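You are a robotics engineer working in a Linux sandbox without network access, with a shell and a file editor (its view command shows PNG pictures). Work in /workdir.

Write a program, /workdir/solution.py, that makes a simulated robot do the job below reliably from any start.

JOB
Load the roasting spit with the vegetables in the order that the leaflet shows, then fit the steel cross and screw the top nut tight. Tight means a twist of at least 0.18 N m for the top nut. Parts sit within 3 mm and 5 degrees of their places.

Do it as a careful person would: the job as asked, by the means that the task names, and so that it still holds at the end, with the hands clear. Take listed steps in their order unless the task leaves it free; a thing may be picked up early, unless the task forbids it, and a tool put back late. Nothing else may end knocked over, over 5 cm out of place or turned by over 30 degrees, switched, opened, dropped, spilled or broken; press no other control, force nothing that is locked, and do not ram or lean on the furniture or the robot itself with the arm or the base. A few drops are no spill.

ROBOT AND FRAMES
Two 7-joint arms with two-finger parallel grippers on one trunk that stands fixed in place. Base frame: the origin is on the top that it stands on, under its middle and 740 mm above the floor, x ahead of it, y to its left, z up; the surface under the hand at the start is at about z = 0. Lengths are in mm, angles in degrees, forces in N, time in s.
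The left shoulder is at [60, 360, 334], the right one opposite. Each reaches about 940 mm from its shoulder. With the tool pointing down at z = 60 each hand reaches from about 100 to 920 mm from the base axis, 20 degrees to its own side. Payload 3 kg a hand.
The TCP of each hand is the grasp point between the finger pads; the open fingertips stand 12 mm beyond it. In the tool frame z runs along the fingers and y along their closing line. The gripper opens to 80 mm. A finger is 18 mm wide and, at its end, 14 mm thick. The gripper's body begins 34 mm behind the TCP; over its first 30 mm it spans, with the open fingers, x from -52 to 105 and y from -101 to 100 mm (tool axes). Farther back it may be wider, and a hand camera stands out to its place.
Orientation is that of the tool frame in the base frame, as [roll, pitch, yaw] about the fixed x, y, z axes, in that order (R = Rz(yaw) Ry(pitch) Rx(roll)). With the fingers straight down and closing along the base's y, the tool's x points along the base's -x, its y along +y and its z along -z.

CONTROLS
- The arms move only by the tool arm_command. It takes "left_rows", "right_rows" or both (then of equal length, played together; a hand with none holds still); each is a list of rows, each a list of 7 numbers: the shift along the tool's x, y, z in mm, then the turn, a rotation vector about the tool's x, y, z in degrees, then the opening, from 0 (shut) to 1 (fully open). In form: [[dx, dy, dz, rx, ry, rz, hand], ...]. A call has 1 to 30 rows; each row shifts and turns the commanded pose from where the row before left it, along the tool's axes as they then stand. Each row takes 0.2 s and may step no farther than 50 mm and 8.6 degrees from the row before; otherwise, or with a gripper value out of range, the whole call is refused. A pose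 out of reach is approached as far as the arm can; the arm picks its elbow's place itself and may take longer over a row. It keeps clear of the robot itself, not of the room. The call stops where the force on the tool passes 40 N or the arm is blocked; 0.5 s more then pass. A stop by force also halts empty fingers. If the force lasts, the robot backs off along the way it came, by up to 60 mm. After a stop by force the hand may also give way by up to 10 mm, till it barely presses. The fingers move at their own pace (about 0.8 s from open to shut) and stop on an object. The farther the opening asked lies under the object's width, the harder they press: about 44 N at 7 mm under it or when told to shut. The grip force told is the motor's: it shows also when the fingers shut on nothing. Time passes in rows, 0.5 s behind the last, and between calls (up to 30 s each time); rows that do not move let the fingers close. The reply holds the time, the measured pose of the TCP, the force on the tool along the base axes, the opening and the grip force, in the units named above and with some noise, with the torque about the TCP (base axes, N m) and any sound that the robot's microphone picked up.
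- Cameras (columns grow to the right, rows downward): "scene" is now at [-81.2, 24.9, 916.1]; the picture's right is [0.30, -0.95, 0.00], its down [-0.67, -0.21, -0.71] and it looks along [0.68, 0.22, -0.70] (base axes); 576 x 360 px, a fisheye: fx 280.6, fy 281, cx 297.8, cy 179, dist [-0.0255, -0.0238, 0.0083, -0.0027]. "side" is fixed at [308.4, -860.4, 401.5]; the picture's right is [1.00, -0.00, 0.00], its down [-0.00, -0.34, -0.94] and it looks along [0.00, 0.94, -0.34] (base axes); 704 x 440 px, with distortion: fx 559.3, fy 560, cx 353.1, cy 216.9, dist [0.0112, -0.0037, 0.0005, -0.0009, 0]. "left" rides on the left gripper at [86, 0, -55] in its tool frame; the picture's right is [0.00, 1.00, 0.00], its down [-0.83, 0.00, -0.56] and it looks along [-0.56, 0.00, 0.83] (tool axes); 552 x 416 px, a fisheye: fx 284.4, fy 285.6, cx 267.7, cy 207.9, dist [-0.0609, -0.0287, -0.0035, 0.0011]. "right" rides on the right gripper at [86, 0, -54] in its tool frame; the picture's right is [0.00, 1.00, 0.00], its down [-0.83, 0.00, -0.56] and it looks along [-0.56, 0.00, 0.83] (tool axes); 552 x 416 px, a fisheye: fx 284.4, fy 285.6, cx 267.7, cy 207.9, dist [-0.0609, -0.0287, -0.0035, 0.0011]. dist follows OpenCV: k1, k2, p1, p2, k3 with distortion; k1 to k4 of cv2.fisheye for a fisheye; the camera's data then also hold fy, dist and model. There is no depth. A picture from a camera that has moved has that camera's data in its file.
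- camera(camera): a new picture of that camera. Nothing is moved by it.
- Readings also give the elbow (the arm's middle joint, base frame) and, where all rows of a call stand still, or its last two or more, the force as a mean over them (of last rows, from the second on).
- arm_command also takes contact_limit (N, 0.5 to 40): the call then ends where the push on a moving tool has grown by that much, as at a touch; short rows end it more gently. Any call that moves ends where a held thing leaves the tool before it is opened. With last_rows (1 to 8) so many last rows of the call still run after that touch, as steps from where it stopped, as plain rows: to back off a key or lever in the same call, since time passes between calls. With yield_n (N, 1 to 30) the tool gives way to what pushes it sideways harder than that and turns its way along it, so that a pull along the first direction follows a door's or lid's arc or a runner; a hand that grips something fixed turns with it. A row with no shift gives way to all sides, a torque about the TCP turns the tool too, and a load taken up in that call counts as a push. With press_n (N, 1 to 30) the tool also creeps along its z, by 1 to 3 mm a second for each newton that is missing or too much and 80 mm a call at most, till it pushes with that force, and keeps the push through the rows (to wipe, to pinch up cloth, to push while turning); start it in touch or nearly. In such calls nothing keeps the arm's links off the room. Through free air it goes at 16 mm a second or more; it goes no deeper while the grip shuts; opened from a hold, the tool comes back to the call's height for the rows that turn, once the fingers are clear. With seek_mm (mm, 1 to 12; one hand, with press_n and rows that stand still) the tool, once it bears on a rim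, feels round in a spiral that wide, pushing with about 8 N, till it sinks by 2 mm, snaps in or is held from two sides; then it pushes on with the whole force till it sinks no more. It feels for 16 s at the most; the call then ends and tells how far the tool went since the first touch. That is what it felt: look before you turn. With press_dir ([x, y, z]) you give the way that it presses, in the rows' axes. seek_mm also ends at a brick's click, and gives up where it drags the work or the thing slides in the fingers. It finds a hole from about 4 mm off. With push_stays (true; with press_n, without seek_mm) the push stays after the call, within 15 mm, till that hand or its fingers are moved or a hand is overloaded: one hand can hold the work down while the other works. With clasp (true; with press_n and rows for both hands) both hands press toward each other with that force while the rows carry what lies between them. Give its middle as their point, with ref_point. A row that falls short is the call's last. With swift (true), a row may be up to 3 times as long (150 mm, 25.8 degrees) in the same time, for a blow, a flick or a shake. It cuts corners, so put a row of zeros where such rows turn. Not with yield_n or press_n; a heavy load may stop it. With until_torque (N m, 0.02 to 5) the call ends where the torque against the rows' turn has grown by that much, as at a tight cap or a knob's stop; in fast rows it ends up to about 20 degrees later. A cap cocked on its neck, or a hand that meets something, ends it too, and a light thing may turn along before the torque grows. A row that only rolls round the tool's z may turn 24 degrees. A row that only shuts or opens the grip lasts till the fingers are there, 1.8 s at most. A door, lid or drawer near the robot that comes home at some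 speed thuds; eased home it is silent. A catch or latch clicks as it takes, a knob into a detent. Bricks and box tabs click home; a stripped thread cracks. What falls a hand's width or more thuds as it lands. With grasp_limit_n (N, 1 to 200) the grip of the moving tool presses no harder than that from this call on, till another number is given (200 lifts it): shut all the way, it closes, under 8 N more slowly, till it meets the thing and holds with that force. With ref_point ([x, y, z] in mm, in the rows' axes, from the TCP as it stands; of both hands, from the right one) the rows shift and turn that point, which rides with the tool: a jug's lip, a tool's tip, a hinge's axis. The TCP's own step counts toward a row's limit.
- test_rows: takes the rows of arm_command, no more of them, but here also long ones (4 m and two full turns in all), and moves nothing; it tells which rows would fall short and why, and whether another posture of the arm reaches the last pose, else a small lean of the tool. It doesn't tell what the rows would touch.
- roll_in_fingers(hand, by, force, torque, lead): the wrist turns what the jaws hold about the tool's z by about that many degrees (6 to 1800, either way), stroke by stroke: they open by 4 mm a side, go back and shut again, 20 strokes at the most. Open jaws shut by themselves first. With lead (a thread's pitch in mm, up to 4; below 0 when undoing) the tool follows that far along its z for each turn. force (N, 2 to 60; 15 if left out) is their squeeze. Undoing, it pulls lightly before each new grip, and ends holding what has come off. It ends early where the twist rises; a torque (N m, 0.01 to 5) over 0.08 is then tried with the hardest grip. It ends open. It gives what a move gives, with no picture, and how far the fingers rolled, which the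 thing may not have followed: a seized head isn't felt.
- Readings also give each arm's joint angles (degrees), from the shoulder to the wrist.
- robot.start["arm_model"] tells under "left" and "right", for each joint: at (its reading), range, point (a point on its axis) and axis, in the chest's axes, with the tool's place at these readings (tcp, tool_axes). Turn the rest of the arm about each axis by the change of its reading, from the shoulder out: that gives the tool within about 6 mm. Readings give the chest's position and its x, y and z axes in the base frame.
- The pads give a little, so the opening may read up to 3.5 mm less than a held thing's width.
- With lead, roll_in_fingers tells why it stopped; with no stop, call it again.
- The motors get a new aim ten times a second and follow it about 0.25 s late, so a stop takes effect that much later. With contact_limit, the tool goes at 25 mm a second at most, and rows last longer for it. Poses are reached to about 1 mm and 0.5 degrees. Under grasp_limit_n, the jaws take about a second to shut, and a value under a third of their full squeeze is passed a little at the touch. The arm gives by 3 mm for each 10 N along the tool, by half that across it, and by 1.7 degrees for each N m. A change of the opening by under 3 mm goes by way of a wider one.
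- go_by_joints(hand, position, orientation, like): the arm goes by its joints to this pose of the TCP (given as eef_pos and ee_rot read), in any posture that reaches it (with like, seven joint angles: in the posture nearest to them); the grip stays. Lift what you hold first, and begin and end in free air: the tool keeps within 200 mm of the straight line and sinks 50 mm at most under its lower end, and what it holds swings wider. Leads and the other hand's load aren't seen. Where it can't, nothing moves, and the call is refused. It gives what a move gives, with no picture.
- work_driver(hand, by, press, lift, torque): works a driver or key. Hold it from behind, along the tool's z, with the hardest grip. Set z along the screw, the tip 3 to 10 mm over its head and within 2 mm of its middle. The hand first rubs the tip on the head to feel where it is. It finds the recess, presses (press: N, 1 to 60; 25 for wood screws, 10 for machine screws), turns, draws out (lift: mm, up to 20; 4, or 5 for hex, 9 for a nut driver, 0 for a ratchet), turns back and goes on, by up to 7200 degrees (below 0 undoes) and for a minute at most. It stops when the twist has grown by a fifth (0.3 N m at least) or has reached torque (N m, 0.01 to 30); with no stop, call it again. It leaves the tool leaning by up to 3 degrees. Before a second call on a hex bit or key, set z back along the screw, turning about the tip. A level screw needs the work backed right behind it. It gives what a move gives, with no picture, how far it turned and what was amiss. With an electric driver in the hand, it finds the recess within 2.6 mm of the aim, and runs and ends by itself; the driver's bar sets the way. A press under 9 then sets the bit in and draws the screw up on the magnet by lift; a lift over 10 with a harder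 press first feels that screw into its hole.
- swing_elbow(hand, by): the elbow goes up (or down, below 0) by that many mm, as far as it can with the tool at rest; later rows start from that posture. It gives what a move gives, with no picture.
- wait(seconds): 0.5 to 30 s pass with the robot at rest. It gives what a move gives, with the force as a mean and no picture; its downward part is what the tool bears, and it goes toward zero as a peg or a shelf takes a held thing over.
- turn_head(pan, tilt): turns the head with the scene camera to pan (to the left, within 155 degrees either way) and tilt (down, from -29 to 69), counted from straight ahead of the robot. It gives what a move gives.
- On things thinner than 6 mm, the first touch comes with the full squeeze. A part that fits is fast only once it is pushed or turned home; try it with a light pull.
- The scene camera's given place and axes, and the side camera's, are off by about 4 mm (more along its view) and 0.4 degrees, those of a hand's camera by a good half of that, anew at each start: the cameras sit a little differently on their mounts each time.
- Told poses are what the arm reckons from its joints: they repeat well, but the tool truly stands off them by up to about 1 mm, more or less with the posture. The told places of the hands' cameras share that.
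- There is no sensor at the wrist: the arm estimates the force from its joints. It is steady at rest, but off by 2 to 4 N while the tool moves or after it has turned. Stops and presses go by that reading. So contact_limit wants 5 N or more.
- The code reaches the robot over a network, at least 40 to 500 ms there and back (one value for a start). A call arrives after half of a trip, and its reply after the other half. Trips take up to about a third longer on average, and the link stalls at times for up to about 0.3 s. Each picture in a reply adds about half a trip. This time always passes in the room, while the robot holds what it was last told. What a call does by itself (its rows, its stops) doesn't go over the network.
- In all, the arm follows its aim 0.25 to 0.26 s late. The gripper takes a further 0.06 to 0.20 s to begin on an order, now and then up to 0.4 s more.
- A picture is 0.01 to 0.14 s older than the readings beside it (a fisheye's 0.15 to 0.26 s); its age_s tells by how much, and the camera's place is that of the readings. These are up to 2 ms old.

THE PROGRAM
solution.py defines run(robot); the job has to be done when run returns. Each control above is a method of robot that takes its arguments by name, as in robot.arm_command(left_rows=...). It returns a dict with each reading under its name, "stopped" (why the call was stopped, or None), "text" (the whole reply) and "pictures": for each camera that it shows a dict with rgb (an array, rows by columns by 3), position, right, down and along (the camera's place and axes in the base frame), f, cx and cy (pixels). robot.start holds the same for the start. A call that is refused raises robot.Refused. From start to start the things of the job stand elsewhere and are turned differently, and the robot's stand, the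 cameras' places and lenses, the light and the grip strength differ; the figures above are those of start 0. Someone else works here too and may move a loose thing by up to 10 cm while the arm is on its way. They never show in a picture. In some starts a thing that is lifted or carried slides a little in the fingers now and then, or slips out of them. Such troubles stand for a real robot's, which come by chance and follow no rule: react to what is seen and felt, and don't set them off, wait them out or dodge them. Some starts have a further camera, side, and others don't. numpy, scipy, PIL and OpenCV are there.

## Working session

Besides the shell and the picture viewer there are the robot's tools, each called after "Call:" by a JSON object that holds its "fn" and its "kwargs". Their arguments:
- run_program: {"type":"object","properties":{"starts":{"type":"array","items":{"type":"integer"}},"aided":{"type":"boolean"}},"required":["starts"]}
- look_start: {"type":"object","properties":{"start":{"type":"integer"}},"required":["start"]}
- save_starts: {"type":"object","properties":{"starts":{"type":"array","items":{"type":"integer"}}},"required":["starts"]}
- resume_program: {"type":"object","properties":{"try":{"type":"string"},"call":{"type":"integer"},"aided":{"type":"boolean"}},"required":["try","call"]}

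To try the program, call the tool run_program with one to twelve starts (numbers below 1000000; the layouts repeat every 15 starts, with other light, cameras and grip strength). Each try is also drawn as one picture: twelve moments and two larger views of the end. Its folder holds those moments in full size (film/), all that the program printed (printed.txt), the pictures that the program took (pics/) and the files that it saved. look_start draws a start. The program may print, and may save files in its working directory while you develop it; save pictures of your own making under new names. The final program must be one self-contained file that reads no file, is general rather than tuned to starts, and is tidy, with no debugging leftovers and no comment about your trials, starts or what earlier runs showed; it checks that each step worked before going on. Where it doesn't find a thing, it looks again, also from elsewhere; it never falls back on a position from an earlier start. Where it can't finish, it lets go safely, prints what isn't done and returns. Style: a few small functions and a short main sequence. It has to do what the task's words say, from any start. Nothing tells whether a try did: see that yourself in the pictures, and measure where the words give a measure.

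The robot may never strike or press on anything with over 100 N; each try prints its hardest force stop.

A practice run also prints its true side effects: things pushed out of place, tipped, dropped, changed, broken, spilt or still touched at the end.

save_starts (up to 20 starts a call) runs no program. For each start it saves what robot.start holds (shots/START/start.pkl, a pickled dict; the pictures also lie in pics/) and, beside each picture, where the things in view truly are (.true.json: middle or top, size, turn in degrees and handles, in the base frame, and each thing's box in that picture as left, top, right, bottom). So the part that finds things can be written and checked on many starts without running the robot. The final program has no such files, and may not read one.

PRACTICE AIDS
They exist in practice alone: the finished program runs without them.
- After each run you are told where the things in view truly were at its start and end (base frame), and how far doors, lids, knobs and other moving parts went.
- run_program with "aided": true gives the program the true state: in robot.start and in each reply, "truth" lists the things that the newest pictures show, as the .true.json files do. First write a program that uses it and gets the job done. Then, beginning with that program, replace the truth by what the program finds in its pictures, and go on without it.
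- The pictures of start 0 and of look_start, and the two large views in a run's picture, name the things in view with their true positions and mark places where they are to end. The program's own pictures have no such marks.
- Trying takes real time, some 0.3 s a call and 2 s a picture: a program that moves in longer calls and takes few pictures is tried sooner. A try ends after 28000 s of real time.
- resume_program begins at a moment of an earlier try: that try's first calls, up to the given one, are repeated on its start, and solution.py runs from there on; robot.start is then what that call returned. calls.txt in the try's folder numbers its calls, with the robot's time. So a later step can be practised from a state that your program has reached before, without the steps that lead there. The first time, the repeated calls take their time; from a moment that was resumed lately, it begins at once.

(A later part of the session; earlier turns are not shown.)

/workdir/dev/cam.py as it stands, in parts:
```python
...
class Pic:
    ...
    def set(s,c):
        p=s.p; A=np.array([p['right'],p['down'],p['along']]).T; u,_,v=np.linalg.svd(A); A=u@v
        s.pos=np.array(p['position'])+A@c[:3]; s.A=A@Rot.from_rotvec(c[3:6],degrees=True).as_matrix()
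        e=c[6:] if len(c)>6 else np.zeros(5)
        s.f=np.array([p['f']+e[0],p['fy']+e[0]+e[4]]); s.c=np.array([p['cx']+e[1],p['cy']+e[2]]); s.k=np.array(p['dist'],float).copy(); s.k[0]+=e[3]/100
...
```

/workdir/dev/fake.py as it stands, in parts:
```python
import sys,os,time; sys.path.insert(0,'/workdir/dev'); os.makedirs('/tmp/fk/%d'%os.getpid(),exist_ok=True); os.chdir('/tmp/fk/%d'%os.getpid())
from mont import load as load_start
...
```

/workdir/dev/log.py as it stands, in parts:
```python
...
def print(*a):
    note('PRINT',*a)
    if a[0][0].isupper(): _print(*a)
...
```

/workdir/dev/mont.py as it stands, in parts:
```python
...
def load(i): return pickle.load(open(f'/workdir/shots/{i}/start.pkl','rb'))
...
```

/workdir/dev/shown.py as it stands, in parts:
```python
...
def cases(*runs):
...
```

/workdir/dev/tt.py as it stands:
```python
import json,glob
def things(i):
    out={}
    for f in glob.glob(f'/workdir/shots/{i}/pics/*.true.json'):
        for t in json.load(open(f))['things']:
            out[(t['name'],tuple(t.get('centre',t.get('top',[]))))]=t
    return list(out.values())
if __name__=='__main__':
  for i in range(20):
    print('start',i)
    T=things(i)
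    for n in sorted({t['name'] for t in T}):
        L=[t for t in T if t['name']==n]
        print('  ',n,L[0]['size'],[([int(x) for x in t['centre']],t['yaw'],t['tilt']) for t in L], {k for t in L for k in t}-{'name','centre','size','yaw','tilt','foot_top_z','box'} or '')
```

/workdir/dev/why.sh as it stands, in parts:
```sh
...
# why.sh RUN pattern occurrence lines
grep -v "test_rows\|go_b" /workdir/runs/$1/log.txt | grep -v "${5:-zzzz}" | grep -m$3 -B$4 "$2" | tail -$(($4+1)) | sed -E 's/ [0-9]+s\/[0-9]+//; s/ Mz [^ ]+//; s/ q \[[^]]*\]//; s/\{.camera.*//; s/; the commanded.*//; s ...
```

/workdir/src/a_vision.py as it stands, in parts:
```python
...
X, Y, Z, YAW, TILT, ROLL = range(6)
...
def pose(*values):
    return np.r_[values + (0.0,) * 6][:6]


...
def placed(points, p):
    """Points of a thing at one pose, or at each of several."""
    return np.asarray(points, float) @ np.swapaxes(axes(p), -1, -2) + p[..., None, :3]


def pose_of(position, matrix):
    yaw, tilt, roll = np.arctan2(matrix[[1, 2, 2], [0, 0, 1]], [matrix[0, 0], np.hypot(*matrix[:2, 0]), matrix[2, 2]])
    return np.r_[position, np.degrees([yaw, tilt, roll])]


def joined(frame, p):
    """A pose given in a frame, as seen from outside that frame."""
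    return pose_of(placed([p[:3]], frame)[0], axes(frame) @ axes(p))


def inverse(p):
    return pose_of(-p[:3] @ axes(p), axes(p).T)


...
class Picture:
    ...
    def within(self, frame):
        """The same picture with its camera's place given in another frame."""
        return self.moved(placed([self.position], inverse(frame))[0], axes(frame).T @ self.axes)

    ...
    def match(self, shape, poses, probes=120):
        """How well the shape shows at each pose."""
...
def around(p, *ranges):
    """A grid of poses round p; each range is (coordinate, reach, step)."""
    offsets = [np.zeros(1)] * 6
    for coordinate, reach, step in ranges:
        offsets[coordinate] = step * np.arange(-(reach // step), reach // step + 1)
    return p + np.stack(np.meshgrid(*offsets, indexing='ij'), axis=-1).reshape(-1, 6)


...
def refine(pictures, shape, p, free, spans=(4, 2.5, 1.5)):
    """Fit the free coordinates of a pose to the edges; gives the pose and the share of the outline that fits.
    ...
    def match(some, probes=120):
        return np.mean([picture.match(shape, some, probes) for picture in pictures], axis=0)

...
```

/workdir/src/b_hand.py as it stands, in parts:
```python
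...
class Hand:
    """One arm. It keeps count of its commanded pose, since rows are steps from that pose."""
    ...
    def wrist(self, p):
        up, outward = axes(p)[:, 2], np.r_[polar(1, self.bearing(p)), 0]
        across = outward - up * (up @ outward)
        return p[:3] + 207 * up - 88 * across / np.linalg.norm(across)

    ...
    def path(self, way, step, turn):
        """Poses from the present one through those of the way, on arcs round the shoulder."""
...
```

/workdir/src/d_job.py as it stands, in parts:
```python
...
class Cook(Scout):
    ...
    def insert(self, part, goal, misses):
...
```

View /workdir/v/a.png

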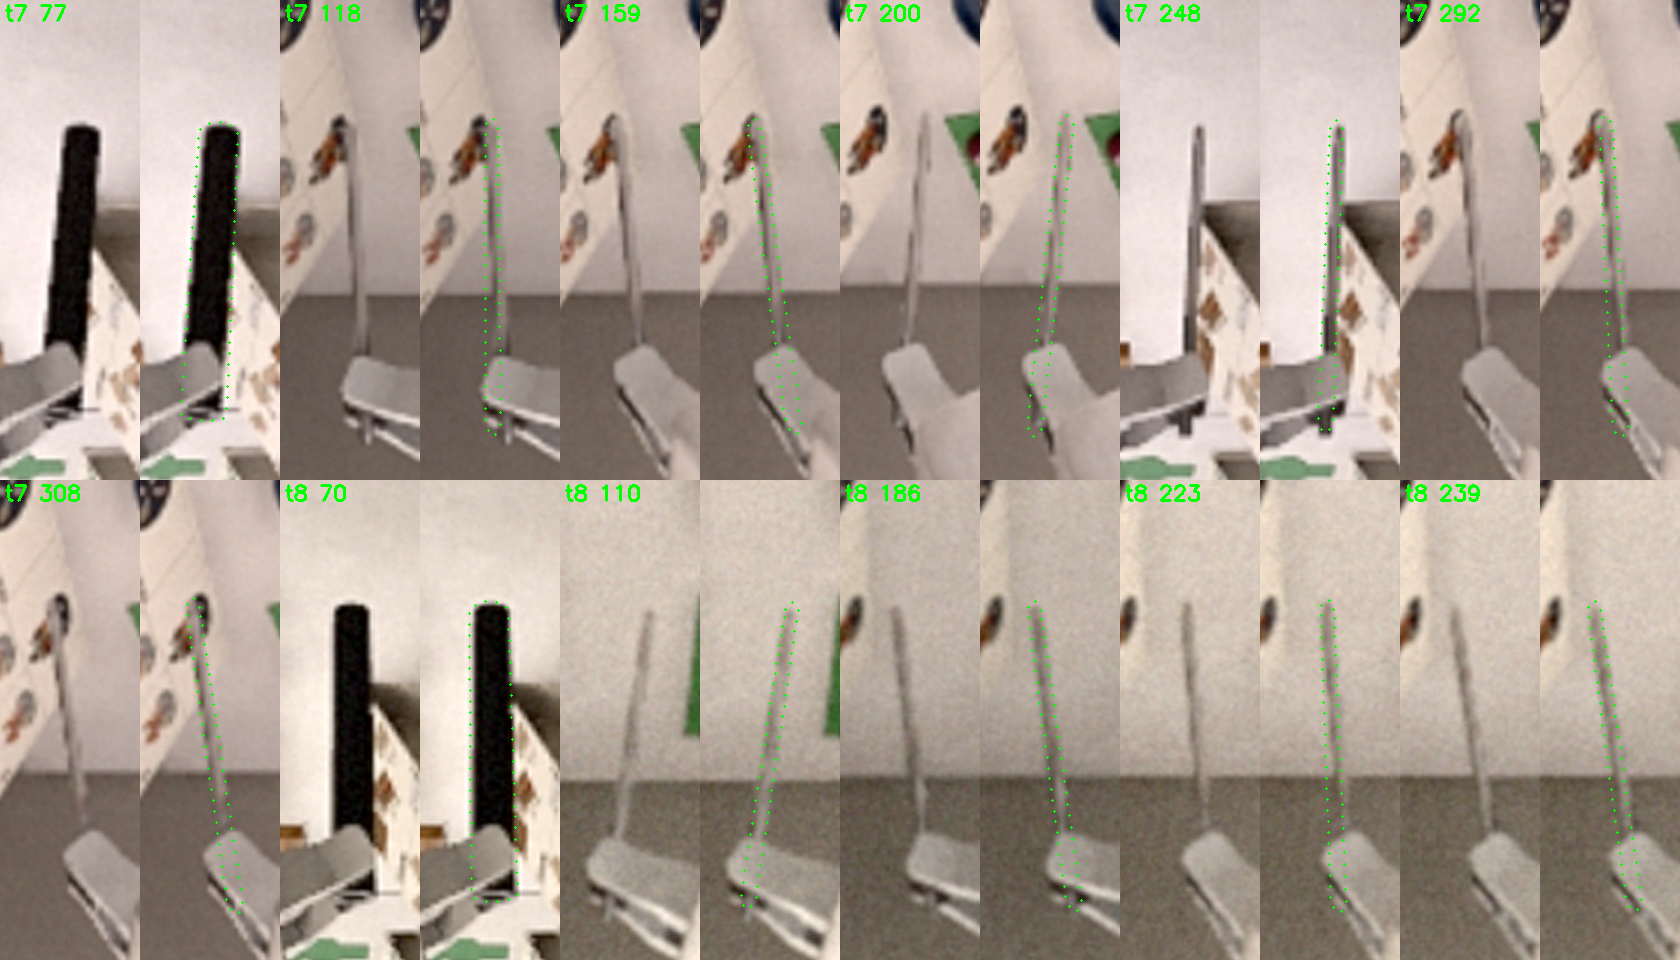

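```bash
cd /workdir/dev; cat > /tmp/s.py <<'E'
import sys; sys.path.insert(0,'/workdir/dev')
from shown import *
for d,n,shape,pic,held,sl in list(cases('025_start7','025_start8','025_start9','025_start0'))[:20]:
    slid=lambda s: np.c_[placed([held[:3]], s)[:, 0], (held + s)[:, 3:]]
    def rep(p):
        l=joined(inverse(held),p); return '%5.1f %5.1f'%(joined(l,pose(0,0,55))[X],joined(l,pose(0,0,-shape.height/2))[X])
    out=[rep(joined(pose(0,0,0,0,sl[TILT]),held)),rep(joined(sl,held))]
    for r in 0,2:
        s=around(pose(),(X,r,1),(Z,r,1),(TILT,25,.25)); sc=pic.match(shape,slid(s)); p=slid(s)[sc.argmax()]; out.append(rep(p)+' %.2f'%sc.max())
    l,q=refine([pic.within(p)],shape,pose(),(X,TILT),(2,1.5,1.5)); out.append(rep(joined(p,l))+' %.2f'%q)
    print(d[-1],n,shape.name,' | '.join(out))
E
python /tmp/s.py; grep -n "seek_mm" ../runs/025_start[78]/log.txt | sed -E 's/\{.*\}//; s/ Mz.*\] the/ the/' | cut -c1-330
```

```text
7 77 sleeve  -0.2  -7.7 |  -4.6 -12.1 |  -0.3 -13.1 0.69 |  -3.0 -12.6 0.81 |  -3.2 -14.0 0.87
7 118 skewer  -0.0  -1.2 |  -5.6  -6.7 |  -0.1  -9.2 0.48 |  -1.6  -7.2 0.52 |  -1.1  -8.2 0.44
7 159 skewer   0.5  16.3 |  -2.1  13.8 |   0.4  12.3 0.48 |  -2.3  13.5 0.53 |  -1.3  12.9 0.50
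7 200 skewer  -0.4 -14.0 |   3.3 -10.3 |  -0.3  -9.4 0.48 |   0.6  -9.0 0.53 |   1.7 -10.0 0.50
7 248 skewer  -0.1  -5.8 |  -1.2  -6.9 |  -0.1  -8.6 0.64 |  -1.2  -6.9 0.69 |  -1.0  -8.8 0.75
7 292 skewer  -0.2  -7.0 |  -4.8 -11.6 |  -0.4 -13.5 0.50 |  -0.1 -14.8 0.51 |  -1.5 -14.1 0.47
7 308 skewer  -0.6 -17.5 |  -2.0 -18.9 |  -0.6 -19.3 0.44 |  -0.8 -20.0 0.47 |  -1.4 -19.5 0.54
8 70 sleeve   0.0   1.1 |   0.2   1.3 |   0.0   0.6 0.72 |   0.2   0.7 0.78 |   0.4  -0.3 0.84
8 110 skewer   0.3  19.5 |   0.7  19.9 |   0.3  18.4 0.40 |   0.3  18.4 0.40 |   0.0  18.2 0.52
8 186 skewer  -0.2 -18.3 |  -0.4 -18.5 |  -0.2 -18.9 0.41 |  -0.8 -17.8 0.48 |  -1.6 -17.9 0.58
8 223 skewer  -0.1  -4.7 |  -5.7 -10.3 |  -0.3 -11.1 0.38 |  -3.0 -10.4 0.41 |  -2.0 -11.2 0.48
8 239 skewer  -0.5 -17.5 |  -3.2 -20.2 |  -0.6 -20.4 0.42 |  -2.0 -20.0 0.49 |  -1.8 -20.2 0.55
9 74 sleeve   0.3   9.9 |  -0.5   9.1 |   0.3   9.9 0.79 |  -1.1  10.6 0.81 |  -1.3   9.7 0.73
0 71 sleeve   0.3  11.0 |  -0.4  10.3 |   0.3   9.9 0.79 |  -0.4  10.3 0.81 |  -0.5  10.8 0.62
0 111 skewer   0.3  17.3 |   0.3  17.3 |   0.3  16.7 0.52 |   1.3  17.2 0.54 |   0.4  17.4 0.59
0 148 skewer  -0.3 -10.5 |  -1.7 -11.9 |  -0.4 -12.3 0.52 |  -2.1 -11.8 0.54 |  -2.7 -11.3 0.52
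0 157 skewer  -0.4 -11.7 |  -2.9 -14.2 |  -0.5 -14.6 0.51 |  -2.2 -13.5 0.55 |  -2.2 -13.4 0.57
0 186 skewer  -0.5 -15.2 |  -0.0 -14.8 |  -0.4 -14.0 0.52 |  -1.3 -13.8 0.53 |  -1.2 -12.8 0.54
0 217 skewer  -0.3  -9.3 |  -0.1  -9.1 |  -0.3 -10.5 0.47 |   0.7 -10.1 0.50 |  -0.1  -8.9 0.57
0 267 skewer   0.4  12.9 |  -2.3  10.2 |   0.3   9.4 0.49 |  -1.8   9.5 0.54 |  -2.2  10.7 0.56
../runs/025_start7/log.txt:153:   #88 181s/328 arm_ r  [313.0, 261.1, 221.9] [179.8, -55.4, 42.5] F [-0.9, -0.4, -0.5] the right tool went since the first touch: [-3.6, -1.7, -80.1]
../runs/025_start7/log.txt:202:   #128 272s/507 arm_ l  [362.3, 313.3, 143.2] [-178.8, -68.1, -108.5] F [1.5, -0.3, 3.2] the left tool went since the first touch: [-1.4, 3.4, -25.0] stopped in row 2 (left hand): it sank and bears again, or is held from two sides; the commanded pose is now the measured one
../runs/025_start7/log.txt:461:   #301 646s/1304 arm_ l  [360.2, 221.0, 171.1] [-180.0, -34.1, 131.5] F [0.3, -2.2, 5.1] the left tool went since the first touch: [-0.3, 0.1, -0.5]
../runs/025_start8/log.txt:333:   #232 416s/771 arm_ l  [325.1, 232.7, 169.7] [179.4, -34.6, 142.8] F [0.3, 0.1, 10.1] the left tool went since the first touch: [0.0, -0.2, -1.0]
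```

```bash
cd /workdir; grep -v "   fit\|camera\|go_b\|every row is in reach" runs/025_start0/log.txt | awk '/#14[89] /,/#200 /' | sed -E 's/ [0-9]+s\/[0-9]+//; s/ Mz [^ ]+//; s/, /,/g; s/; the commanded.*//' | tr -s ' ' | cut -c1-250 | head -70
```

```text
 #149 arm_ r [494.5,-246.3,624.4] [179.9,25.0,-135.1] F [2.9,1.5,0.6] w 35.1 0.0 q [17,-28,-6,111,11,76,-34]
 #150 arm_ r [510.4,-359.9,730.1] [-179.9,20.1,179.9] F [2.6,4.9,-2.0] w 35.1 0.0 q [4,-18,-2,83,-1,94,1]
SHOWN [-22.6 0. -54.8 0. -24.8 0. ] [-2. 0. -1. 0. -4.5 0. ] 0.5323358846681431
INSERT skewer left [ 243.6 32.6 146.7 -120.7 29.3 0. ] [-26.8 0. -52.8 0. -29.3 0. ]
 #152 arm_ l [330.6,40.6,368.0] [180.0,27.5,112.2] F [0.1,-1.1,-0.6] w 5.1 44.3 q [68,-39,-21,157,-8,34,-14] the left forearm leant on something,up to 35 N stops so far: 1 stopped in row 11 (left hand): the arm was blocked (forearm on something outsi
PRINT skewer: the left arm stopped short
TRUE [-26.8 0. -52.8 0. -29.3 0. ]
 #154 arm_ l [450.2,80.4,419.6] [-179.9,24.4,-180.0] F [-0.3,-1.7,-1.1] w 5.1 44.1 q [36,-25,4,137,-18,49,49] stops so far: 1
 #155 arm_ r [494.1,-245.6,624.3] [-179.7,25.0,-134.8] F [1.7,1.9,-0.6] w 35.1 0.1 q [16,-29,-5,111,11,76,-34] stops so far: 1
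 #156 arm_ r [450.3,-139.6,519.9] [-179.7,29.9,-89.8] F [1.3,-1.3,1.3] w 35.1 0.1 q [32,-28,-10,124,24,72,-73] stops so far: 1
 #158 arm_ r [494.9,-246.1,624.8] [179.9,24.8,-135.1] F [2.1,0.6,-0.1] w 35.1 0.0 q [16,-28,-5,111,11,77,-34] stops so far: 1
 #159 arm_ r [510.6,-359.8,729.7] [179.9,20.0,-179.9] F [4.6,4.2,1.2] w 35.1 0.1 q [4,-18,-2,83,-1,94,1] stops so far: 1
SHOWN [-22.1 0. -55. 0. -24.3 0. ] [-5. 0. -5. 0. -5. 0.] 0.555183415093551
SET DOWN None
 #160 arm_ l [456.5,-77.5,374.7] [-179.8,26.4,136.1] F [0.2,0.4,-0.5] w 5.1 44.3 q [48,-6,0,128,-3,31,6] stops so far: 1
 #161 arm_ l [423.7,-267.8,329.1] [-179.9,28.9,92.1] F [-1.2,-0.5,-0.6] w 5.1 43.6 q [52,20,7,100,20,36,-44] stops so far: 1
 #162 arm_ l [423.7,-268.3,200.4] [-179.9,28.8,92.1] F [-1.2,-1.2,0.0] w 5.1 44.3 q [50,31,11,104,24,22,-50] stops so far: 1
 #163 arm_ l {'contact_limit': 9} [423.9,-267.4,140.8] [-179.9,28.8,92.1] F [1.0,-0.1,0.2] w 5.1 43.6 q [50,37,12,104,26,16,-54] stops so far: 1
 #164 arm_ l [423.6,-267.3,140.7] [-179.9,28.8,92.1] F [1.7,0.0,0.3] w 23.2 0.2 q [50,37,12,104,26,16,-54] stops so far: 1
 #165 arm_ l [422.7,-238.2,193.4] [-179.9,28.8,92.1] F [0.5,0.1,-1.8] w 23.2 0.1 q [47,28,12,110,27,20,-55] stops so far: 1
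 #166 arm_ l [422.8,-238.2,225.4] [-179.9,28.8,92.1] F [1.7,-0.7,-2.0] w 23.2 0.1 q [47,24,12,110,25,23,-52] stops so far: 1
PICK skewer left [ 423.3 -270. 81.2 -88.1 -0.7 -0.2] [ 421.7 -268.9 140.5 -43.3 29.4 0.4] [-27.5 0. -52.6 -0. -30. -0. ]
 #169 arm_ l [415.1,-75.3,225.7] [-180.0,29.2,116.8] F [0.5,0.2,-1.7] w 23.2 0.1 q [44,5,10,141,33,7,-41] stops so far: 1
R skewer 1 [ 428. -377.9 37. 2.5 0. 90. ] 0.68
R skewer 1 [ 423.5 -318.1 37. 5. 0. 90. ] 0.55
R skewer 1 [ 409.3 -269.4 37. -2.5 0. 90. ] 0.35
R skewer 1 [ 482.2 -296.6 3. -2.5 0. 90. ] 0.34
R skewer 1 [ 486.9 -351.3 3. 2.5 0. 90. ] 0.3
R skewer 1 [ 323.1 -205.7 3. 32.5 0. 90. ] 0.28
 #171 arm_ l [399.0,-261.9,225.0] [178.2,28.8,135.7] F [0.4,0.9,-0.9] w 23.2 0.0 q [83,27,-22,110,-6,18,26] stops so far: 1
 #173 arm_ l [399.7,-262.0,193.4] [178.2,28.8,135.7] F [0.4,-0.1,-0.3] w 23.2 0.1 q [71,29,-11,110,-20,16,37] stops so far: 1
pinpoint [ 422.4 -270.1 80.9 -88.1 -1.6 0.6] False
 #175 arm_ l [404.8,-256.8,175.5] [178.5,29.2,135.9] F [1.4,0.1,-1.8] w 23.2 0.0 q [71,30,-11,111,-21,13,38] stops so far: 1
 #176 arm_ l {'contact_limit': 9} [420.0,-270.6,140.1] [178.5,29.2,135.9] F [-1.5,0.9,2.5] w 23.2 0.1 q [69,37,-10,105,-20,11,37] stops so far: 1
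 #177 arm_ l [419.9,-270.5,140.0] [178.1,29.4,135.8] F [-0.8,1.0,2.1] w 5.1 44.1 q [70,37,-11,105,-20,11,38] stops so far: 1
load [-27.7 0. -52.2 0. -30.1 0. ]
 #178 arm_ l [420.5,-267.1,140.1] [179.7,30.3,136.5] F [-0.3,-0.3,1.5] w 5.1 44.2 q [69,37,-11,107,-20,9,38] stops so far: 1
 #179 arm_ l [421.2,-266.5,328.4] [179.8,30.2,136.6] F [-1.0,-1.1,0.1] w 5.1 44.0 q [65,19,-4,104,-15,29,29] stops so far: 1
TRUE [-27.7 0. -52.2 0. -30.1 0. ]
 #181 arm_ l [455.3,-77.4,374.0] [179.9,27.5,158.2] F [-0.7,-0.1,-1.0] w 5.1 43.7 q [60,-5,-10,126,-23,37,44] stops so far: 1
 #182 arm_ l [449.8,79.6,419.8] [-179.9,25.0,179.9] F [0.9,-1.3,-0.1] w 5.1 44.0 q [54,-25,-13,137,-28,52,56] stops so far: 1
 #184 arm_ r [494.3,-246.0,624.9] [179.9,24.9,-135.2] F [1.8,1.1,0.8] w 35.1 0.0 q [16,-28,-5,111,12,77,-34] stops so far: 1
 #185 arm_ r [449.8,-140.5,519.7] [-180.0,30.2,-90.1] F [1.8,1.0,1.2] w 35.1 0.0 q [31,-28,-10,125,24,72,-73] stops so far: 1
 #187 arm_ r [494.6,-245.5,624.8] [-180.0,25.1,-135.0] F [1.5,2.1,-0.4] w 35.1 0.1 q [16,-28,-5,111,12,76,-34] stops so far: 1
 #188 arm_ r [510.8,-359.2,730.1] [-179.7,19.9,179.9] F [2.3,3.8,1.2] w 35.1 0.0 q [3,-18,-2,83,-1,95,1] stops so far: 1
SHOWN [-23. 0. -54.4 0. -25.1 0. ] [ 0. 0. -1. 0. -6.5 0. ] 0.5259833313783594
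SET DOWN None
 #189 arm_ l [454.5,-78.9,374.4] [179.1,27.1,157.7] F [-0.3,0.2,0.3] w 5.1 43.6 q [46,-5,4,126,-21,37,42] stops so far: 1
 #190 arm_ l [419.1,-270.2,329.0] [178.2,29.4,136.0] F [0.3,0.8,1.0] w 5.1 43.9 q [52,20,10,102,-25,33,35] stops so far: 1
 #191 arm_ l [419.8,-270.8,200.3] [178.2,29.5,136.0] F [-0.7,-0.3,0.7] w 5.1 43.9 q [58,30,2,105,-33,20,44] stops so far: 1
 #192 arm_ l {'contact_limit': 9} [419.8,-270.7,140.5] [178.0,29.4,136.0] F [0.1,1.3,1.6] w 5.1 44.2 q [60,37,-2,104,-36,14,49] stops so far: 1
 #193 arm_ l [419.8,-270.8,140.1] [178.0,29.4,136.0] F [-0.4,0.7,1.1] w 23.0 0.1 q [60,37,-2,104,-36,14,49] stops so far: 1
 #194 arm_ l [397.0,-252.1,192.3] [178.0,29.4,136.0] F [0.1,-0.4,-0.9] w 23.0 0.1 q [60,27,0,111,-35,17,48] stops so far: 1
 #195 arm_ l [397.0,-252.0,225.1] [178.1,29.4,136.0] F [0.7,-0.1,-0.8] w 23.0 0.1 q [59,24,2,111,-33,20,45] stops so far: 1
PICK skewer left [ 421. -268.9 81.2 -43.1 -2.2 1.6] [ 423.2 -269.9 140.6 -131.9 28.4 -2.5] [-27.5 0. -52.6 -0. -30. -0. ]
 #198 arm_ l [410.4,-82.0,224.9] [180.0,28.4,68.1] F [-0.5,0.1,-0.6] w 24.0 0.1 q [-28,28,76,132,-2,29,-67] stops so far: 1
 #199 arm_ l [410.4,-81.4,324.0] [180.0,28.3,68.2] F [0.1,0.7,-1.4] w 24.0 0.0 q [-46,25,96,127,1,42,-64] stops so far: 1
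 #201 arm_ l [410.2,-81.6,224.7] [180.0,28.3,68.2] F [0.2,0.4,1.5] w 24.0 0.1 q [40,8,8,130,42,38,-97] stops so far: 1
R skewer 1 [ 419.5 -377.2 37. -5. 0. 90. ] 0.65
R skewer 1 [ 440.3 -329.8 37. -2.5 0. 90. ] 0.53
R skewer 1 [ 464.9 -267. 3. 2.5 0. 90. ] 0.51
R skewer 1 [ 416. -281.4 37. 5. 0. 90. ] 0.43
R skewer 1 [ 471.9 -372.5 3. -7.5 0. 90. ] 0.38
R skewer 1 [ 462.3 -207.1 3. 2.5 0. 90. ] 0.32
 #203 arm_ l [444.9,-248.1,227.1] [178.2,31.4,46.0] F [0.1,0.0,0.0] w 24.0 0.0 q [42,34,12,89,30,54,-99] stops so far: 1
 #204 arm_ l [445.5,-248.5,191.2] [178.1,31.5,46.0] F [0.5,0.0,-0.3] w 24.0 0.0 q [44,37,10,90,32,52,-102] stops so far: 1
pinpoint [ 423.4 -268.5 81. -88.1 -2.4 0.2] False
 #206 arm_ l [439.2,-255.5,174.9] [-178.3,28.1,47.8] F [0.6,0.1,0.2] w 24.0 0.0 q [46,40,9,87,28,54,-97] stops so far: 1
 #207 arm_ l {'contact_limit': 9} [425.1,-269.3,139.6] [-178.3,28.1,47.8] F [0.2,0.6,1.0] w 24.0 0.1 q [47,44,10,86,28,50,-97] stops so far: 1
 #208 arm_ l [425.0,-269.3,139.5] [-178.3,28.1,47.8] F [0.4,0.6,1.1] w 4.9 43.7 q [47,44,10,86,28,50,-97] stops so far: 1
```

```bash
cd /workdir; python - <<'E'
import pickle,glob
for f in sorted(glob.glob('runs/0[12]*/log.pkl')):
    log=pickle.load(open(f,'rb'))
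    for n,name,kw,r in log:
        if 'leant' in r.get('text',''):
            h='left' if 'the left' in r['text'] else 'right'
            print(f[5:-8],n,r[h+'_eef_pos'],r[h+'_ee_rot'],'elbow',r[h+'_elbow'],[round(q) for q in r[h+'_joint angles']],[l[:130] for l in r['text'].split('\n') if 'leant' in l or 'stopped' in l])
E
grep -c . runs/025_start0/calls.txt; ls runs/025_start0/film
```

```text
011_start20 511 [411.5, 170.3, 647.5] [-179.9, 16.6, 154.9] elbow [64.0, 504.1, 627.0] [77, -38, -27, 106, -24, 93, 23] ['the left forearm leant on something, up to 29 N', 'stopped in row 21 (left hand): the arm was blocked (forearm on something outside); the commanded pose is now the measured one']
011_start20 512 [411.6, 170.5, 647.6] [-179.9, 16.6, 154.9] elbow [64.0, 504.1, 627.0] [77, -38, -27, 106, -24, 93, 23] ['the left forearm leant on something, up to 13 N']
011_start20 513 [409.4, 174.3, 654.2] [-180.0, 16.7, 155.2] elbow [46.0, 491.1, 633.1] [70, -37, -23, 106, -20, 92, 20] ['the left forearm leant on something, up to 42 N', 'stopped in row 3 (left hand): the arm was blocked; the commanded pose is now the measured one']
011_start21 469 [328.0, 91.9, 225.1] [179.9, -0.1, -178.9] elbow [187.1, 514.1, 591.9] [-72, 42, 115, 154, -46, 57, 80] ['the left forearm leant on something, up to 139 N', 'stopped in row 10 (left hand): the arm was blocked (forearm on something outside); the commanded pose is now the measured one']
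011_start21 470 [328.4, 91.9, 225.2] [179.9, -0.1, -178.8] elbow [187.1, 514.1, 591.9] [-72, 42, 115, 154, -46, 57, 80] ['the left forearm leant on something, up to 8 N']
011_start21 473 [327.9, 91.9, 225.5] [179.8, 0.0, -179.0] elbow [187.1, 514.1, 591.9] [-73, 42, 115, 154, -46, 57, 80] ['the left forearm leant on something, up to 25 N', 'stopped in row 2 (left hand): the arm was blocked (forearm on something outside); the commanded pose is now the measured one']
011_start21 474 [327.9, 91.9, 225.5] [179.8, 0.0, -179.0] elbow [187.1, 514.1, 591.9] [-73, 42, 115, 154, -46, 57, 80] ['the left forearm leant on something, up to 9 N']
011_start21 475 [327.9, 91.9, 225.5] [179.8, 0.0, -179.0] elbow [187.1, 514.1, 591.9] [-73, 42, 115, 154, -46, 57, 80] ['the left forearm leant on something, up to 6 N']
011_start21 477 [327.3, 92.0, 225.7] [179.8, 0.0, -179.0] elbow [187.1, 514.1, 591.9] [-73, 42, 115, 154, -46, 57, 80] ['the left forearm leant on something, up to 24 N', 'stopped in row 3 (left hand): the arm was blocked (forearm on something outside); the commanded pose is now the measured one']
011_start21 478 [327.3, 92.0, 225.7] [179.8, 0.0, -179.0] elbow [187.1, 514.1, 591.9] [-73, 42, 115, 154, -46, 57, 80] ['the left forearm leant on something, up to 19 N']
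011_start21 479 [326.7, 92.1, 226.7] [179.6, 0.0, -179.2] elbow [186.0, 514.9, 593.0] [-73, 42, 116, 154, -46, 58, 80] ['the left forearm leant on something, up to 35 N', 'stopped in row 3 (left hand): the arm was blocked (forearm on something outside); the commanded pose is now the measured one']
014_start13 791 [328.1, 94.1, 400.2] [-179.8, 30.1, -179.1] elbow [4.9, 513.0, 617.1] [65, -44, -10, 153, -38, 59, 75] ['the left forearm leant on something, up to 14 N']
014_start13 792 [330.6, 96.8, 403.3] [179.9, 30.1, -179.3] elbow [4.2, 514.2, 617.0] [65, -44, -10, 153, -38, 60, 74] ['the left forearm leant on something, up to 28 N', 'stopped in row 2 (left hand): the arm was blocked (forearm on something outside); the commanded pose is now the measured one']
014_start17 266 [586.1, -261.0, 331.0] [179.9, -29.5, -179.4] elbow [228.0, -329.0, 611.8] [13, 17, -4, 94, 5, 99, 7] ['the right wrist leant on something, up to 99 N', 'stopped in row 6 (right hand): the force on the tool passed its limit at 40 N (the readings are from after the stop); the commande']
014_start17 268 [585.9, -261.1, 331.2] [179.8, -29.6, -179.3] elbow [228.0, -329.0, 611.8] [13, 17, -4, 94, 5, 99, 7] ['the right wrist leant on something, up to 39 N', 'stopped in row 2 (right hand): the arm was blocked (hand on something outside); the commanded pose is now the measured one']
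014_start17 270 [585.6, -261.1, 331.4] [179.7, -29.6, -179.0] elbow [228.0, -329.0, 611.8] [13, 17, -4, 94, 5, 99, 7] ['the right wrist leant on something, up to 33 N', 'stopped in row 2 (right hand): the arm was blocked (hand on something outside); the commanded pose is now the measured one']
014_start17 272 [585.3, -261.4, 331.4] [179.7, -29.7, -178.9] elbow [228.0, -329.0, 611.8] [13, 17, -4, 94, 5, 99, 7] ['the right wrist leant on something, up to 40 N', 'stopped in row 2 (right hand): the arm was blocked (hand on something outside); the commanded pose is now the measured one']
014_start17 274 [584.9, -261.4, 331.6] [179.6, -29.8, -178.7] elbow [228.0, -329.0, 611.8] [13, 17, -4, 94, 5, 99, 6] ['the right wrist leant on something, up to 34 N', 'stopped in row 2 (right hand): the arm was blocked (hand on something outside); the commanded pose is now the measured one']
014_start17 276 [584.5, -261.2, 332.0] [179.6, -30.0, -178.5] elbow [228.0, -329.0, 611.8] [13, 17, -4, 94, 5, 99, 6] ['the right wrist leant on something, up to 34 N', 'stopped in row 2 (right hand): the arm was blocked (hand on something outside); the commanded pose is now the measured one']
014_start17 278 [584.1, -261.4, 332.2] [179.5, -30.0, -178.3] elbow [228.0, -329.0, 611.8] [13, 17, -4, 94, 5, 99, 6] ['the right wrist leant on something, up to 39 N', 'stopped in row 2 (right hand): the arm was blocked (hand on something outside); the commanded pose is now the measured one']
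014_start17 280 [583.6, -261.6, 332.4] [179.5, -30.1, -178.1] elbow [228.0, -329.0, 611.8] [12, 17, -4, 94, 5, 99, 6] ['the right wrist leant on something, up to 34 N', 'stopped in row 2 (right hand): the arm was blocked (hand on something outside); the commanded pose is now the measured one']
014_start17 282 [583.5, -261.5, 332.5] [179.5, -30.2, -178.1] elbow [228.0, -329.0, 611.8] [12, 17, -4, 94, 5, 99, 6] ['the right wrist leant on something, up to 26 N', 'stopped in row 2 (right hand): the arm was blocked (hand on something outside); the commanded pose is now the measured one']
014_start17 284 [583.4, -261.5, 332.6] [179.4, -30.2, -178.0] elbow [228.0, -329.0, 611.8] [12, 17, -4, 94, 5, 100, 6] ['the right wrist leant on something, up to 26 N', 'stopped in row 2 (right hand): the arm was blocked (hand on something outside); the commanded pose is now the measured one']
014_start17 286 [583.2, -261.5, 332.8] [179.4, -30.2, -178.0] elbow [228.0, -329.0, 611.8] [12, 17, -4, 94, 5, 100, 6] ['the right wrist leant on something, up to 39 N', 'stopped in row 2 (right hand): the arm was blocked (hand on something outside); the commanded pose is now the measured one']
014_start17 288 [582.9, -261.6, 332.8] [179.4, -30.3, -177.8] elbow [228.0, -329.0, 611.8] [12, 17, -4, 94, 5, 100, 6] ['the right wrist leant on something, up to 36 N', 'stopped in row 2 (right hand): the arm was blocked (hand on something outside); the commanded pose is now the measured one']
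014_start17 290 [582.8, -261.5, 332.9] [179.4, -30.3, -177.8] elbow [228.0, -329.0, 611.8] [12, 17, -4, 94, 5, 100, 6] ['the right wrist leant on something, up to 29 N', 'stopped in row 2 (right hand): the arm was blocked (hand on something outside); the commanded pose is now the measured one']
014_start17 292 [582.7, -261.4, 332.9] [179.3, -30.4, -177.7] elbow [228.0, -329.0, 611.8] [12, 17, -4, 94, 5, 100, 6] ['the right wrist leant on something, up to 26 N', 'stopped in row 2 (right hand): the arm was blocked (hand on something outside); the commanded pose is now the measured one']
014_start17 294 [582.5, -261.3, 333.1] [179.3, -30.4, -177.7] elbow [228.0, -329.0, 611.8] [12, 17, -4, 94, 5, 100, 6] ['the right wrist leant on something, up to 34 N', 'stopped in row 2 (right hand): the arm was blocked (hand on something outside); the commanded pose is now the measured one']
014_start17 296 [582.4, -261.6, 333.2] [179.3, -30.4, -177.5] elbow [228.0, -329.0, 611.8] [12, 17, -4, 94, 5, 100, 6] ['the right wrist leant on something, up to 37 N', 'stopped in row 2 (right hand): the arm was blocked (hand on something outside); the commanded pose is now the measured one']
014_start17 298 [582.4, -261.5, 333.1] [179.4, -30.5, -177.7] elbow [228.0, -329.0, 611.8] [12, 17, -4, 94, 5, 100, 6] ['the right wrist leant on something, up to 34 N', 'stopped in row 2 (right hand): the arm was blocked (hand on something outside); the commanded pose is now the measured one']
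014_start17 300 [582.3, -261.7, 333.2] [179.4, -30.5, -177.6] elbow [228.0, -329.0, 611.8] [12, 17, -4, 94, 5, 100, 6] ['the right wrist leant on something, up to 39 N', 'stopped in row 2 (right hand): the arm was blocked (hand on something outside); the commanded pose is now the measured one']
014_start17 302 [582.3, -261.3, 333.1] [179.4, -30.5, -177.7] elbow [228.0, -329.0, 611.8] [12, 17, -4, 94, 5, 100, 6] ['the right wrist leant on something, up to 58 N', 'stopped in row 2 (right hand): the arm was blocked (hand on something outside); the commanded pose is now the measured one']
014_start17 304 [582.1, -261.3, 333.2] [179.4, -30.5, -177.7] elbow [228.0, -329.0, 611.8] [12, 17, -4, 94, 5, 100, 6] ['the right wrist leant on something, up to 40 N', 'stopped in row 2 (right hand): the arm was blocked (hand on something outside); the commanded pose is now the measured one']
014_start17 306 [581.9, -261.2, 333.2] [179.4, -30.6, -177.7] elbow [228.0, -329.0, 611.8] [12, 17, -4, 94, 5, 100, 6] ['the right wrist leant on something, up to 41 N', 'stopped in row 2 (right hand): the arm was blocked (hand on something outside); the commanded pose is now the measured one']
014_start17 308 [581.8, -261.1, 333.3] [179.4, -30.6, -177.6] elbow [228.0, -329.0, 611.8] [12, 17, -4, 94, 5, 100, 6] ['the right wrist leant on something, up to 37 N', 'stopped in row 2 (right hand): the arm was blocked (hand on something outside); the commanded pose is now the measured one']
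014_start17 310 [581.8, -260.9, 333.2] [179.3, -30.6, -177.6] elbow [228.0, -329.0, 611.8] [12, 17, -4, 94, 5, 100, 6] ['the right wrist leant on something, up to 29 N', 'stopped in row 2 (right hand): the arm was blocked (hand on something outside); the commanded pose is now the measured one']
014_start17 312 [581.6, -260.8, 333.4] [179.3, -30.7, -177.6] elbow [228.0, -329.0, 611.8] [12, 17, -4, 94, 5, 100, 6] ['the right wrist leant on something, up to 34 N', 'stopped in row 2 (right hand): the arm was blocked (hand on something outside); the commanded pose is now the measured one']
014_start17 314 [581.6, -260.9, 333.4] [179.4, -30.7, -177.5] elbow [228.0, -329.0, 611.8] [12, 17, -4, 94, 5, 100, 6] ['the right wrist leant on something, up to 38 N', 'stopped in row 2 (right hand): the arm was blocked (hand on something outside); the commanded pose is now the measured one']
014_start28 654 [328.0, 94.4, 400.0] [179.9, 29.9, -178.8] elbow [8.9, 514.0, 617.1] [67, -44, -10, 153, -38, 60, 76] ['the left forearm leant on something, up to 25 N']
014_start28 655 [329.8, 96.6, 401.7] [179.3, 29.8, -179.2] elbow [8.9, 514.0, 617.1] [66, -44, -10, 153, -38, 61, 75] ['the left forearm leant on something, up to 36 N', 'stopped in row 2 (left hand): the arm was blocked (forearm on something outside); the commanded pose is now the measured one']
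025_start0 152 [330.6, 40.6, 368.0] [180.0, 27.5, 112.2] elbow [33.9, 501.0, 627.0] [68, -39, -21, 157, -8, 34, -14] ['the left forearm leant on something, up to 35 N', 'stopped in row 11 (left hand): the arm was blocked (forearm on something outside); the commanded pose is now the measured one']
542
00_0s.png
01_34s.png
02_77s.png
03_119s.png
04_170s.png
05_240s.png
06_317s.png
07_483s.png
08_714s.png
09_896s.png
10_1082s.png
11_1242s.png
```

View /workdir/runs/025_start0/film.png

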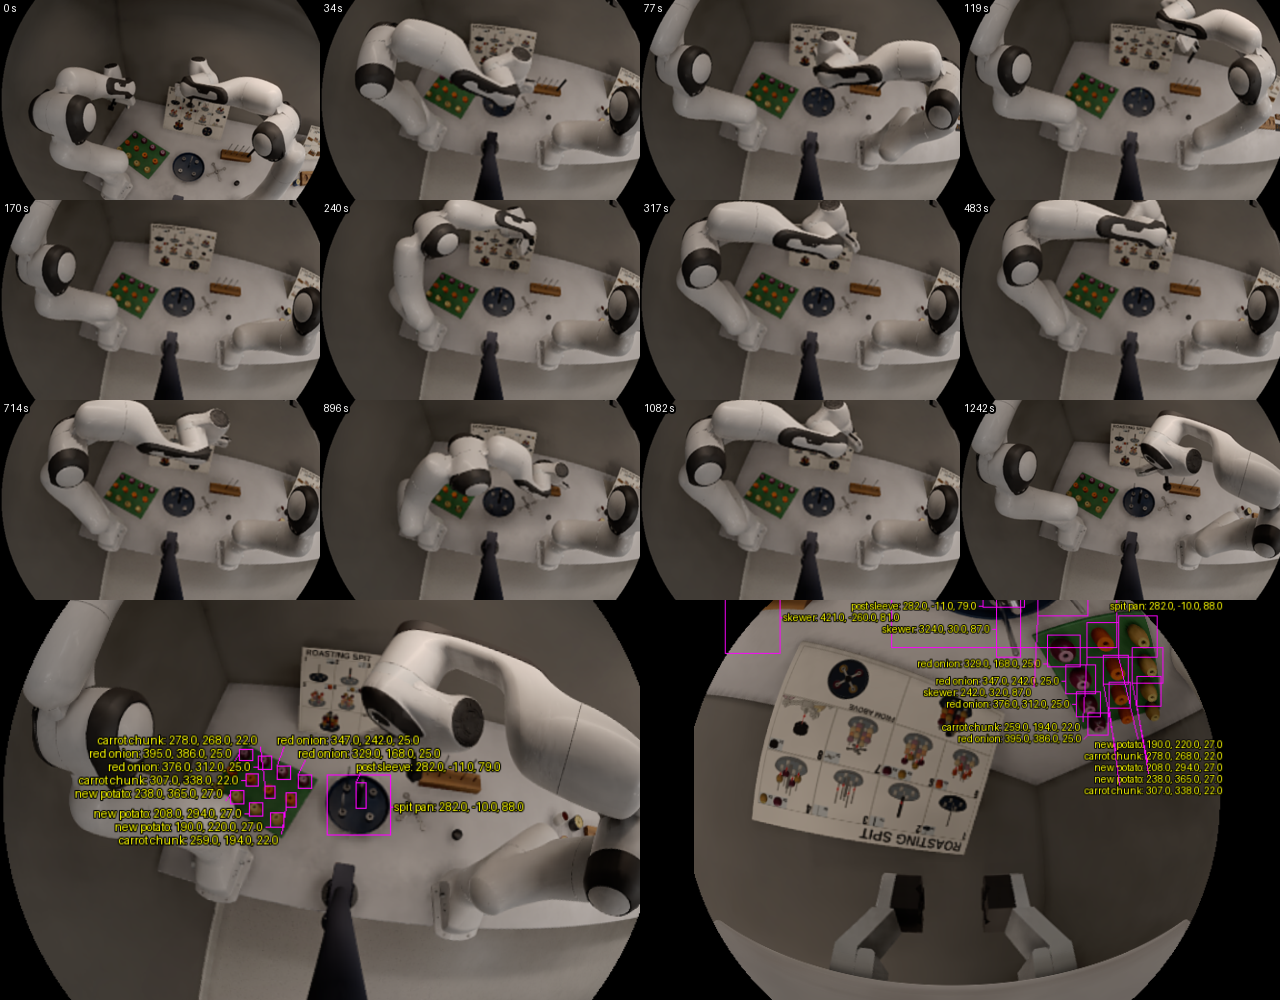

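```bash
cd /workdir/dev; cat > elb.py <<'E'
from vis import *
class H(Hand):
    def __init__(s,sh): s.shoulder=np.array(sh,float); s.mirror=-1
A=[]
for f in sorted(glob.glob('/workdir/runs/02[345]_*/log.pkl'))+sorted(glob.glob('/workdir/runs/01[78]_*/log.pkl')):
    log=pickle.load(open(f,'rb')); h=H([60,360,334])
    pan=[l for l in open(f[:-3]+'txt') if l.startswith('pan [')]
    if not pan: continue
    pany=float(pan[0][5:].split()[1])
    for n,name,kw,r in log:
        if name=='arm_command' and 'left_rows' in kw:
            p=pose_of(r['left_eef_pos'],Rotation.from_euler('xyz',r['left_ee_rot'],degrees=True).as_matrix()@Hand.DOWN)
            w=h.wrist(p)-h.shoulder; c=complex(np.hypot(*w[:2]),w[Z])
            e=327*np.cos(np.angle(c)+np.arccos(min((abs(c)**2+327**2-393**2)/(654*abs(c)),1)))
            A.append((r['left_elbow'][1]-pany,r['left_elbow'][1],round(360+e*w[Y]/c.real),f.split('/')[-2],n,p.round().tolist(),round(r['left_joint angles'][2])))
seen=set()
for a in sorted(A,reverse=True):
    if a[3] in seen: continue
    seen.add(a[3]); print(round(a[0]),*a[1:])
    if len(seen)>16: break
E
python elb.py; grep -n "def show_rod" -A18 ../src/b_hand.py
```

```text
518 496.2 399 023_start10 483 [294.0, 138.0, 225.0, -139.0, 15.0, -0.0] -36
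512 501.0 446 025_start0 152 [331.0, 41.0, 368.0, -68.0, 28.0, 0.0] -21
487 466.9 455 023_start5 341 [315.0, 89.0, 393.0, -41.0, 7.0, -0.0] -5
487 483.1 370 024_start71 426 [379.0, 207.0, 224.0, -121.0, 15.0, -0.0] -44
480 445.9 447 023_start6 623 [287.0, 187.0, 335.0, -70.0, -20.0, 0.0] -1
474 460.2 322 024_start63 1 [401.0, 433.0, 515.0, 0.0, 10.0, -0.0] -22
469 448.1 393 023_start4 830 [259.0, 166.0, 224.0, 31.0, -25.0, 0.0] -12
467 443.0 437 024_start61 461 [348.0, 102.0, 394.0, -36.0, 7.0, -0.0] -2
461 426.0 389 017_start36 439 [466.0, 214.0, 561.0, -14.0, 13.0, -0.0] -12
461 425.8 389 024_start66 448 [466.0, 214.0, 562.0, -14.0, 13.0, -0.0] -12
457 450.1 447 018_start58 498 [335.0, 102.0, 394.0, -29.0, 7.0, -0.0] -2
455 433.9 330 024_start64 1 [401.0, 415.0, 502.0, 0.0, 10.0, -0.0] -17
454 430.0 366 023_start1 294 [504.0, 230.0, 477.0, -94.0, 22.0, 8.0] -22
451 435.9 438 018_start44 475 [350.0, 110.0, 394.0, -37.0, 7.0, 0.0] 1
450 435.0 438 018_start59 481 [349.0, 110.0, 394.0, -37.0, 7.0, -0.0] 1
449 426.0 424 024_start70 510 [371.0, 115.0, 393.0, -40.0, 7.0, -0.0] -1
448 425.0 425 017_start40 466 [371.0, 114.0, 393.0, -40.0, 7.0, 0.0] 0
266:    def show_rod(self, other):
267-        """Hold a rod upright before the other hand's camera, which sees how far it has swung in the fingers."""
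268-        show = self.unwound(pose(450, -80 * self.mirror, 420, 180 * (self.held[TILT] > 0), -self.held[TILT]))
269-        if self.can_go(*self.route(show)):
270-            self.travel(show)
271-            try:
272-                other.travel(pose(450, 140 * self.mirror, 520, -90 * self.mirror, 30))
273-                picture = other.look().within(self.measured())
274-            finally:
275-                other.park()
276-            slides = around(pose(), (X, 6, 1), (Z, 6, 1), (TILT, 25, 0.5))
277-            scores = picture.match(self.load.shape, self.slid(slides))
278-            note('SHOWN', self.held, slides[scores.argmax()], scores.max())
279-            if scores.max() > 0.4:
280-                self.held = joined(pose(0, 0, 0, 0, slides[scores.argmax(), TILT]), self.held)
281-
282-    def look(self):
283-        picture = Picture(self.robot.camera(camera=self.side)['pictures'][self.side])
284-        return picture.moved(placed([self.CAMERA], self.measured())[0], picture.axes).corrected(self.camera_error)
```

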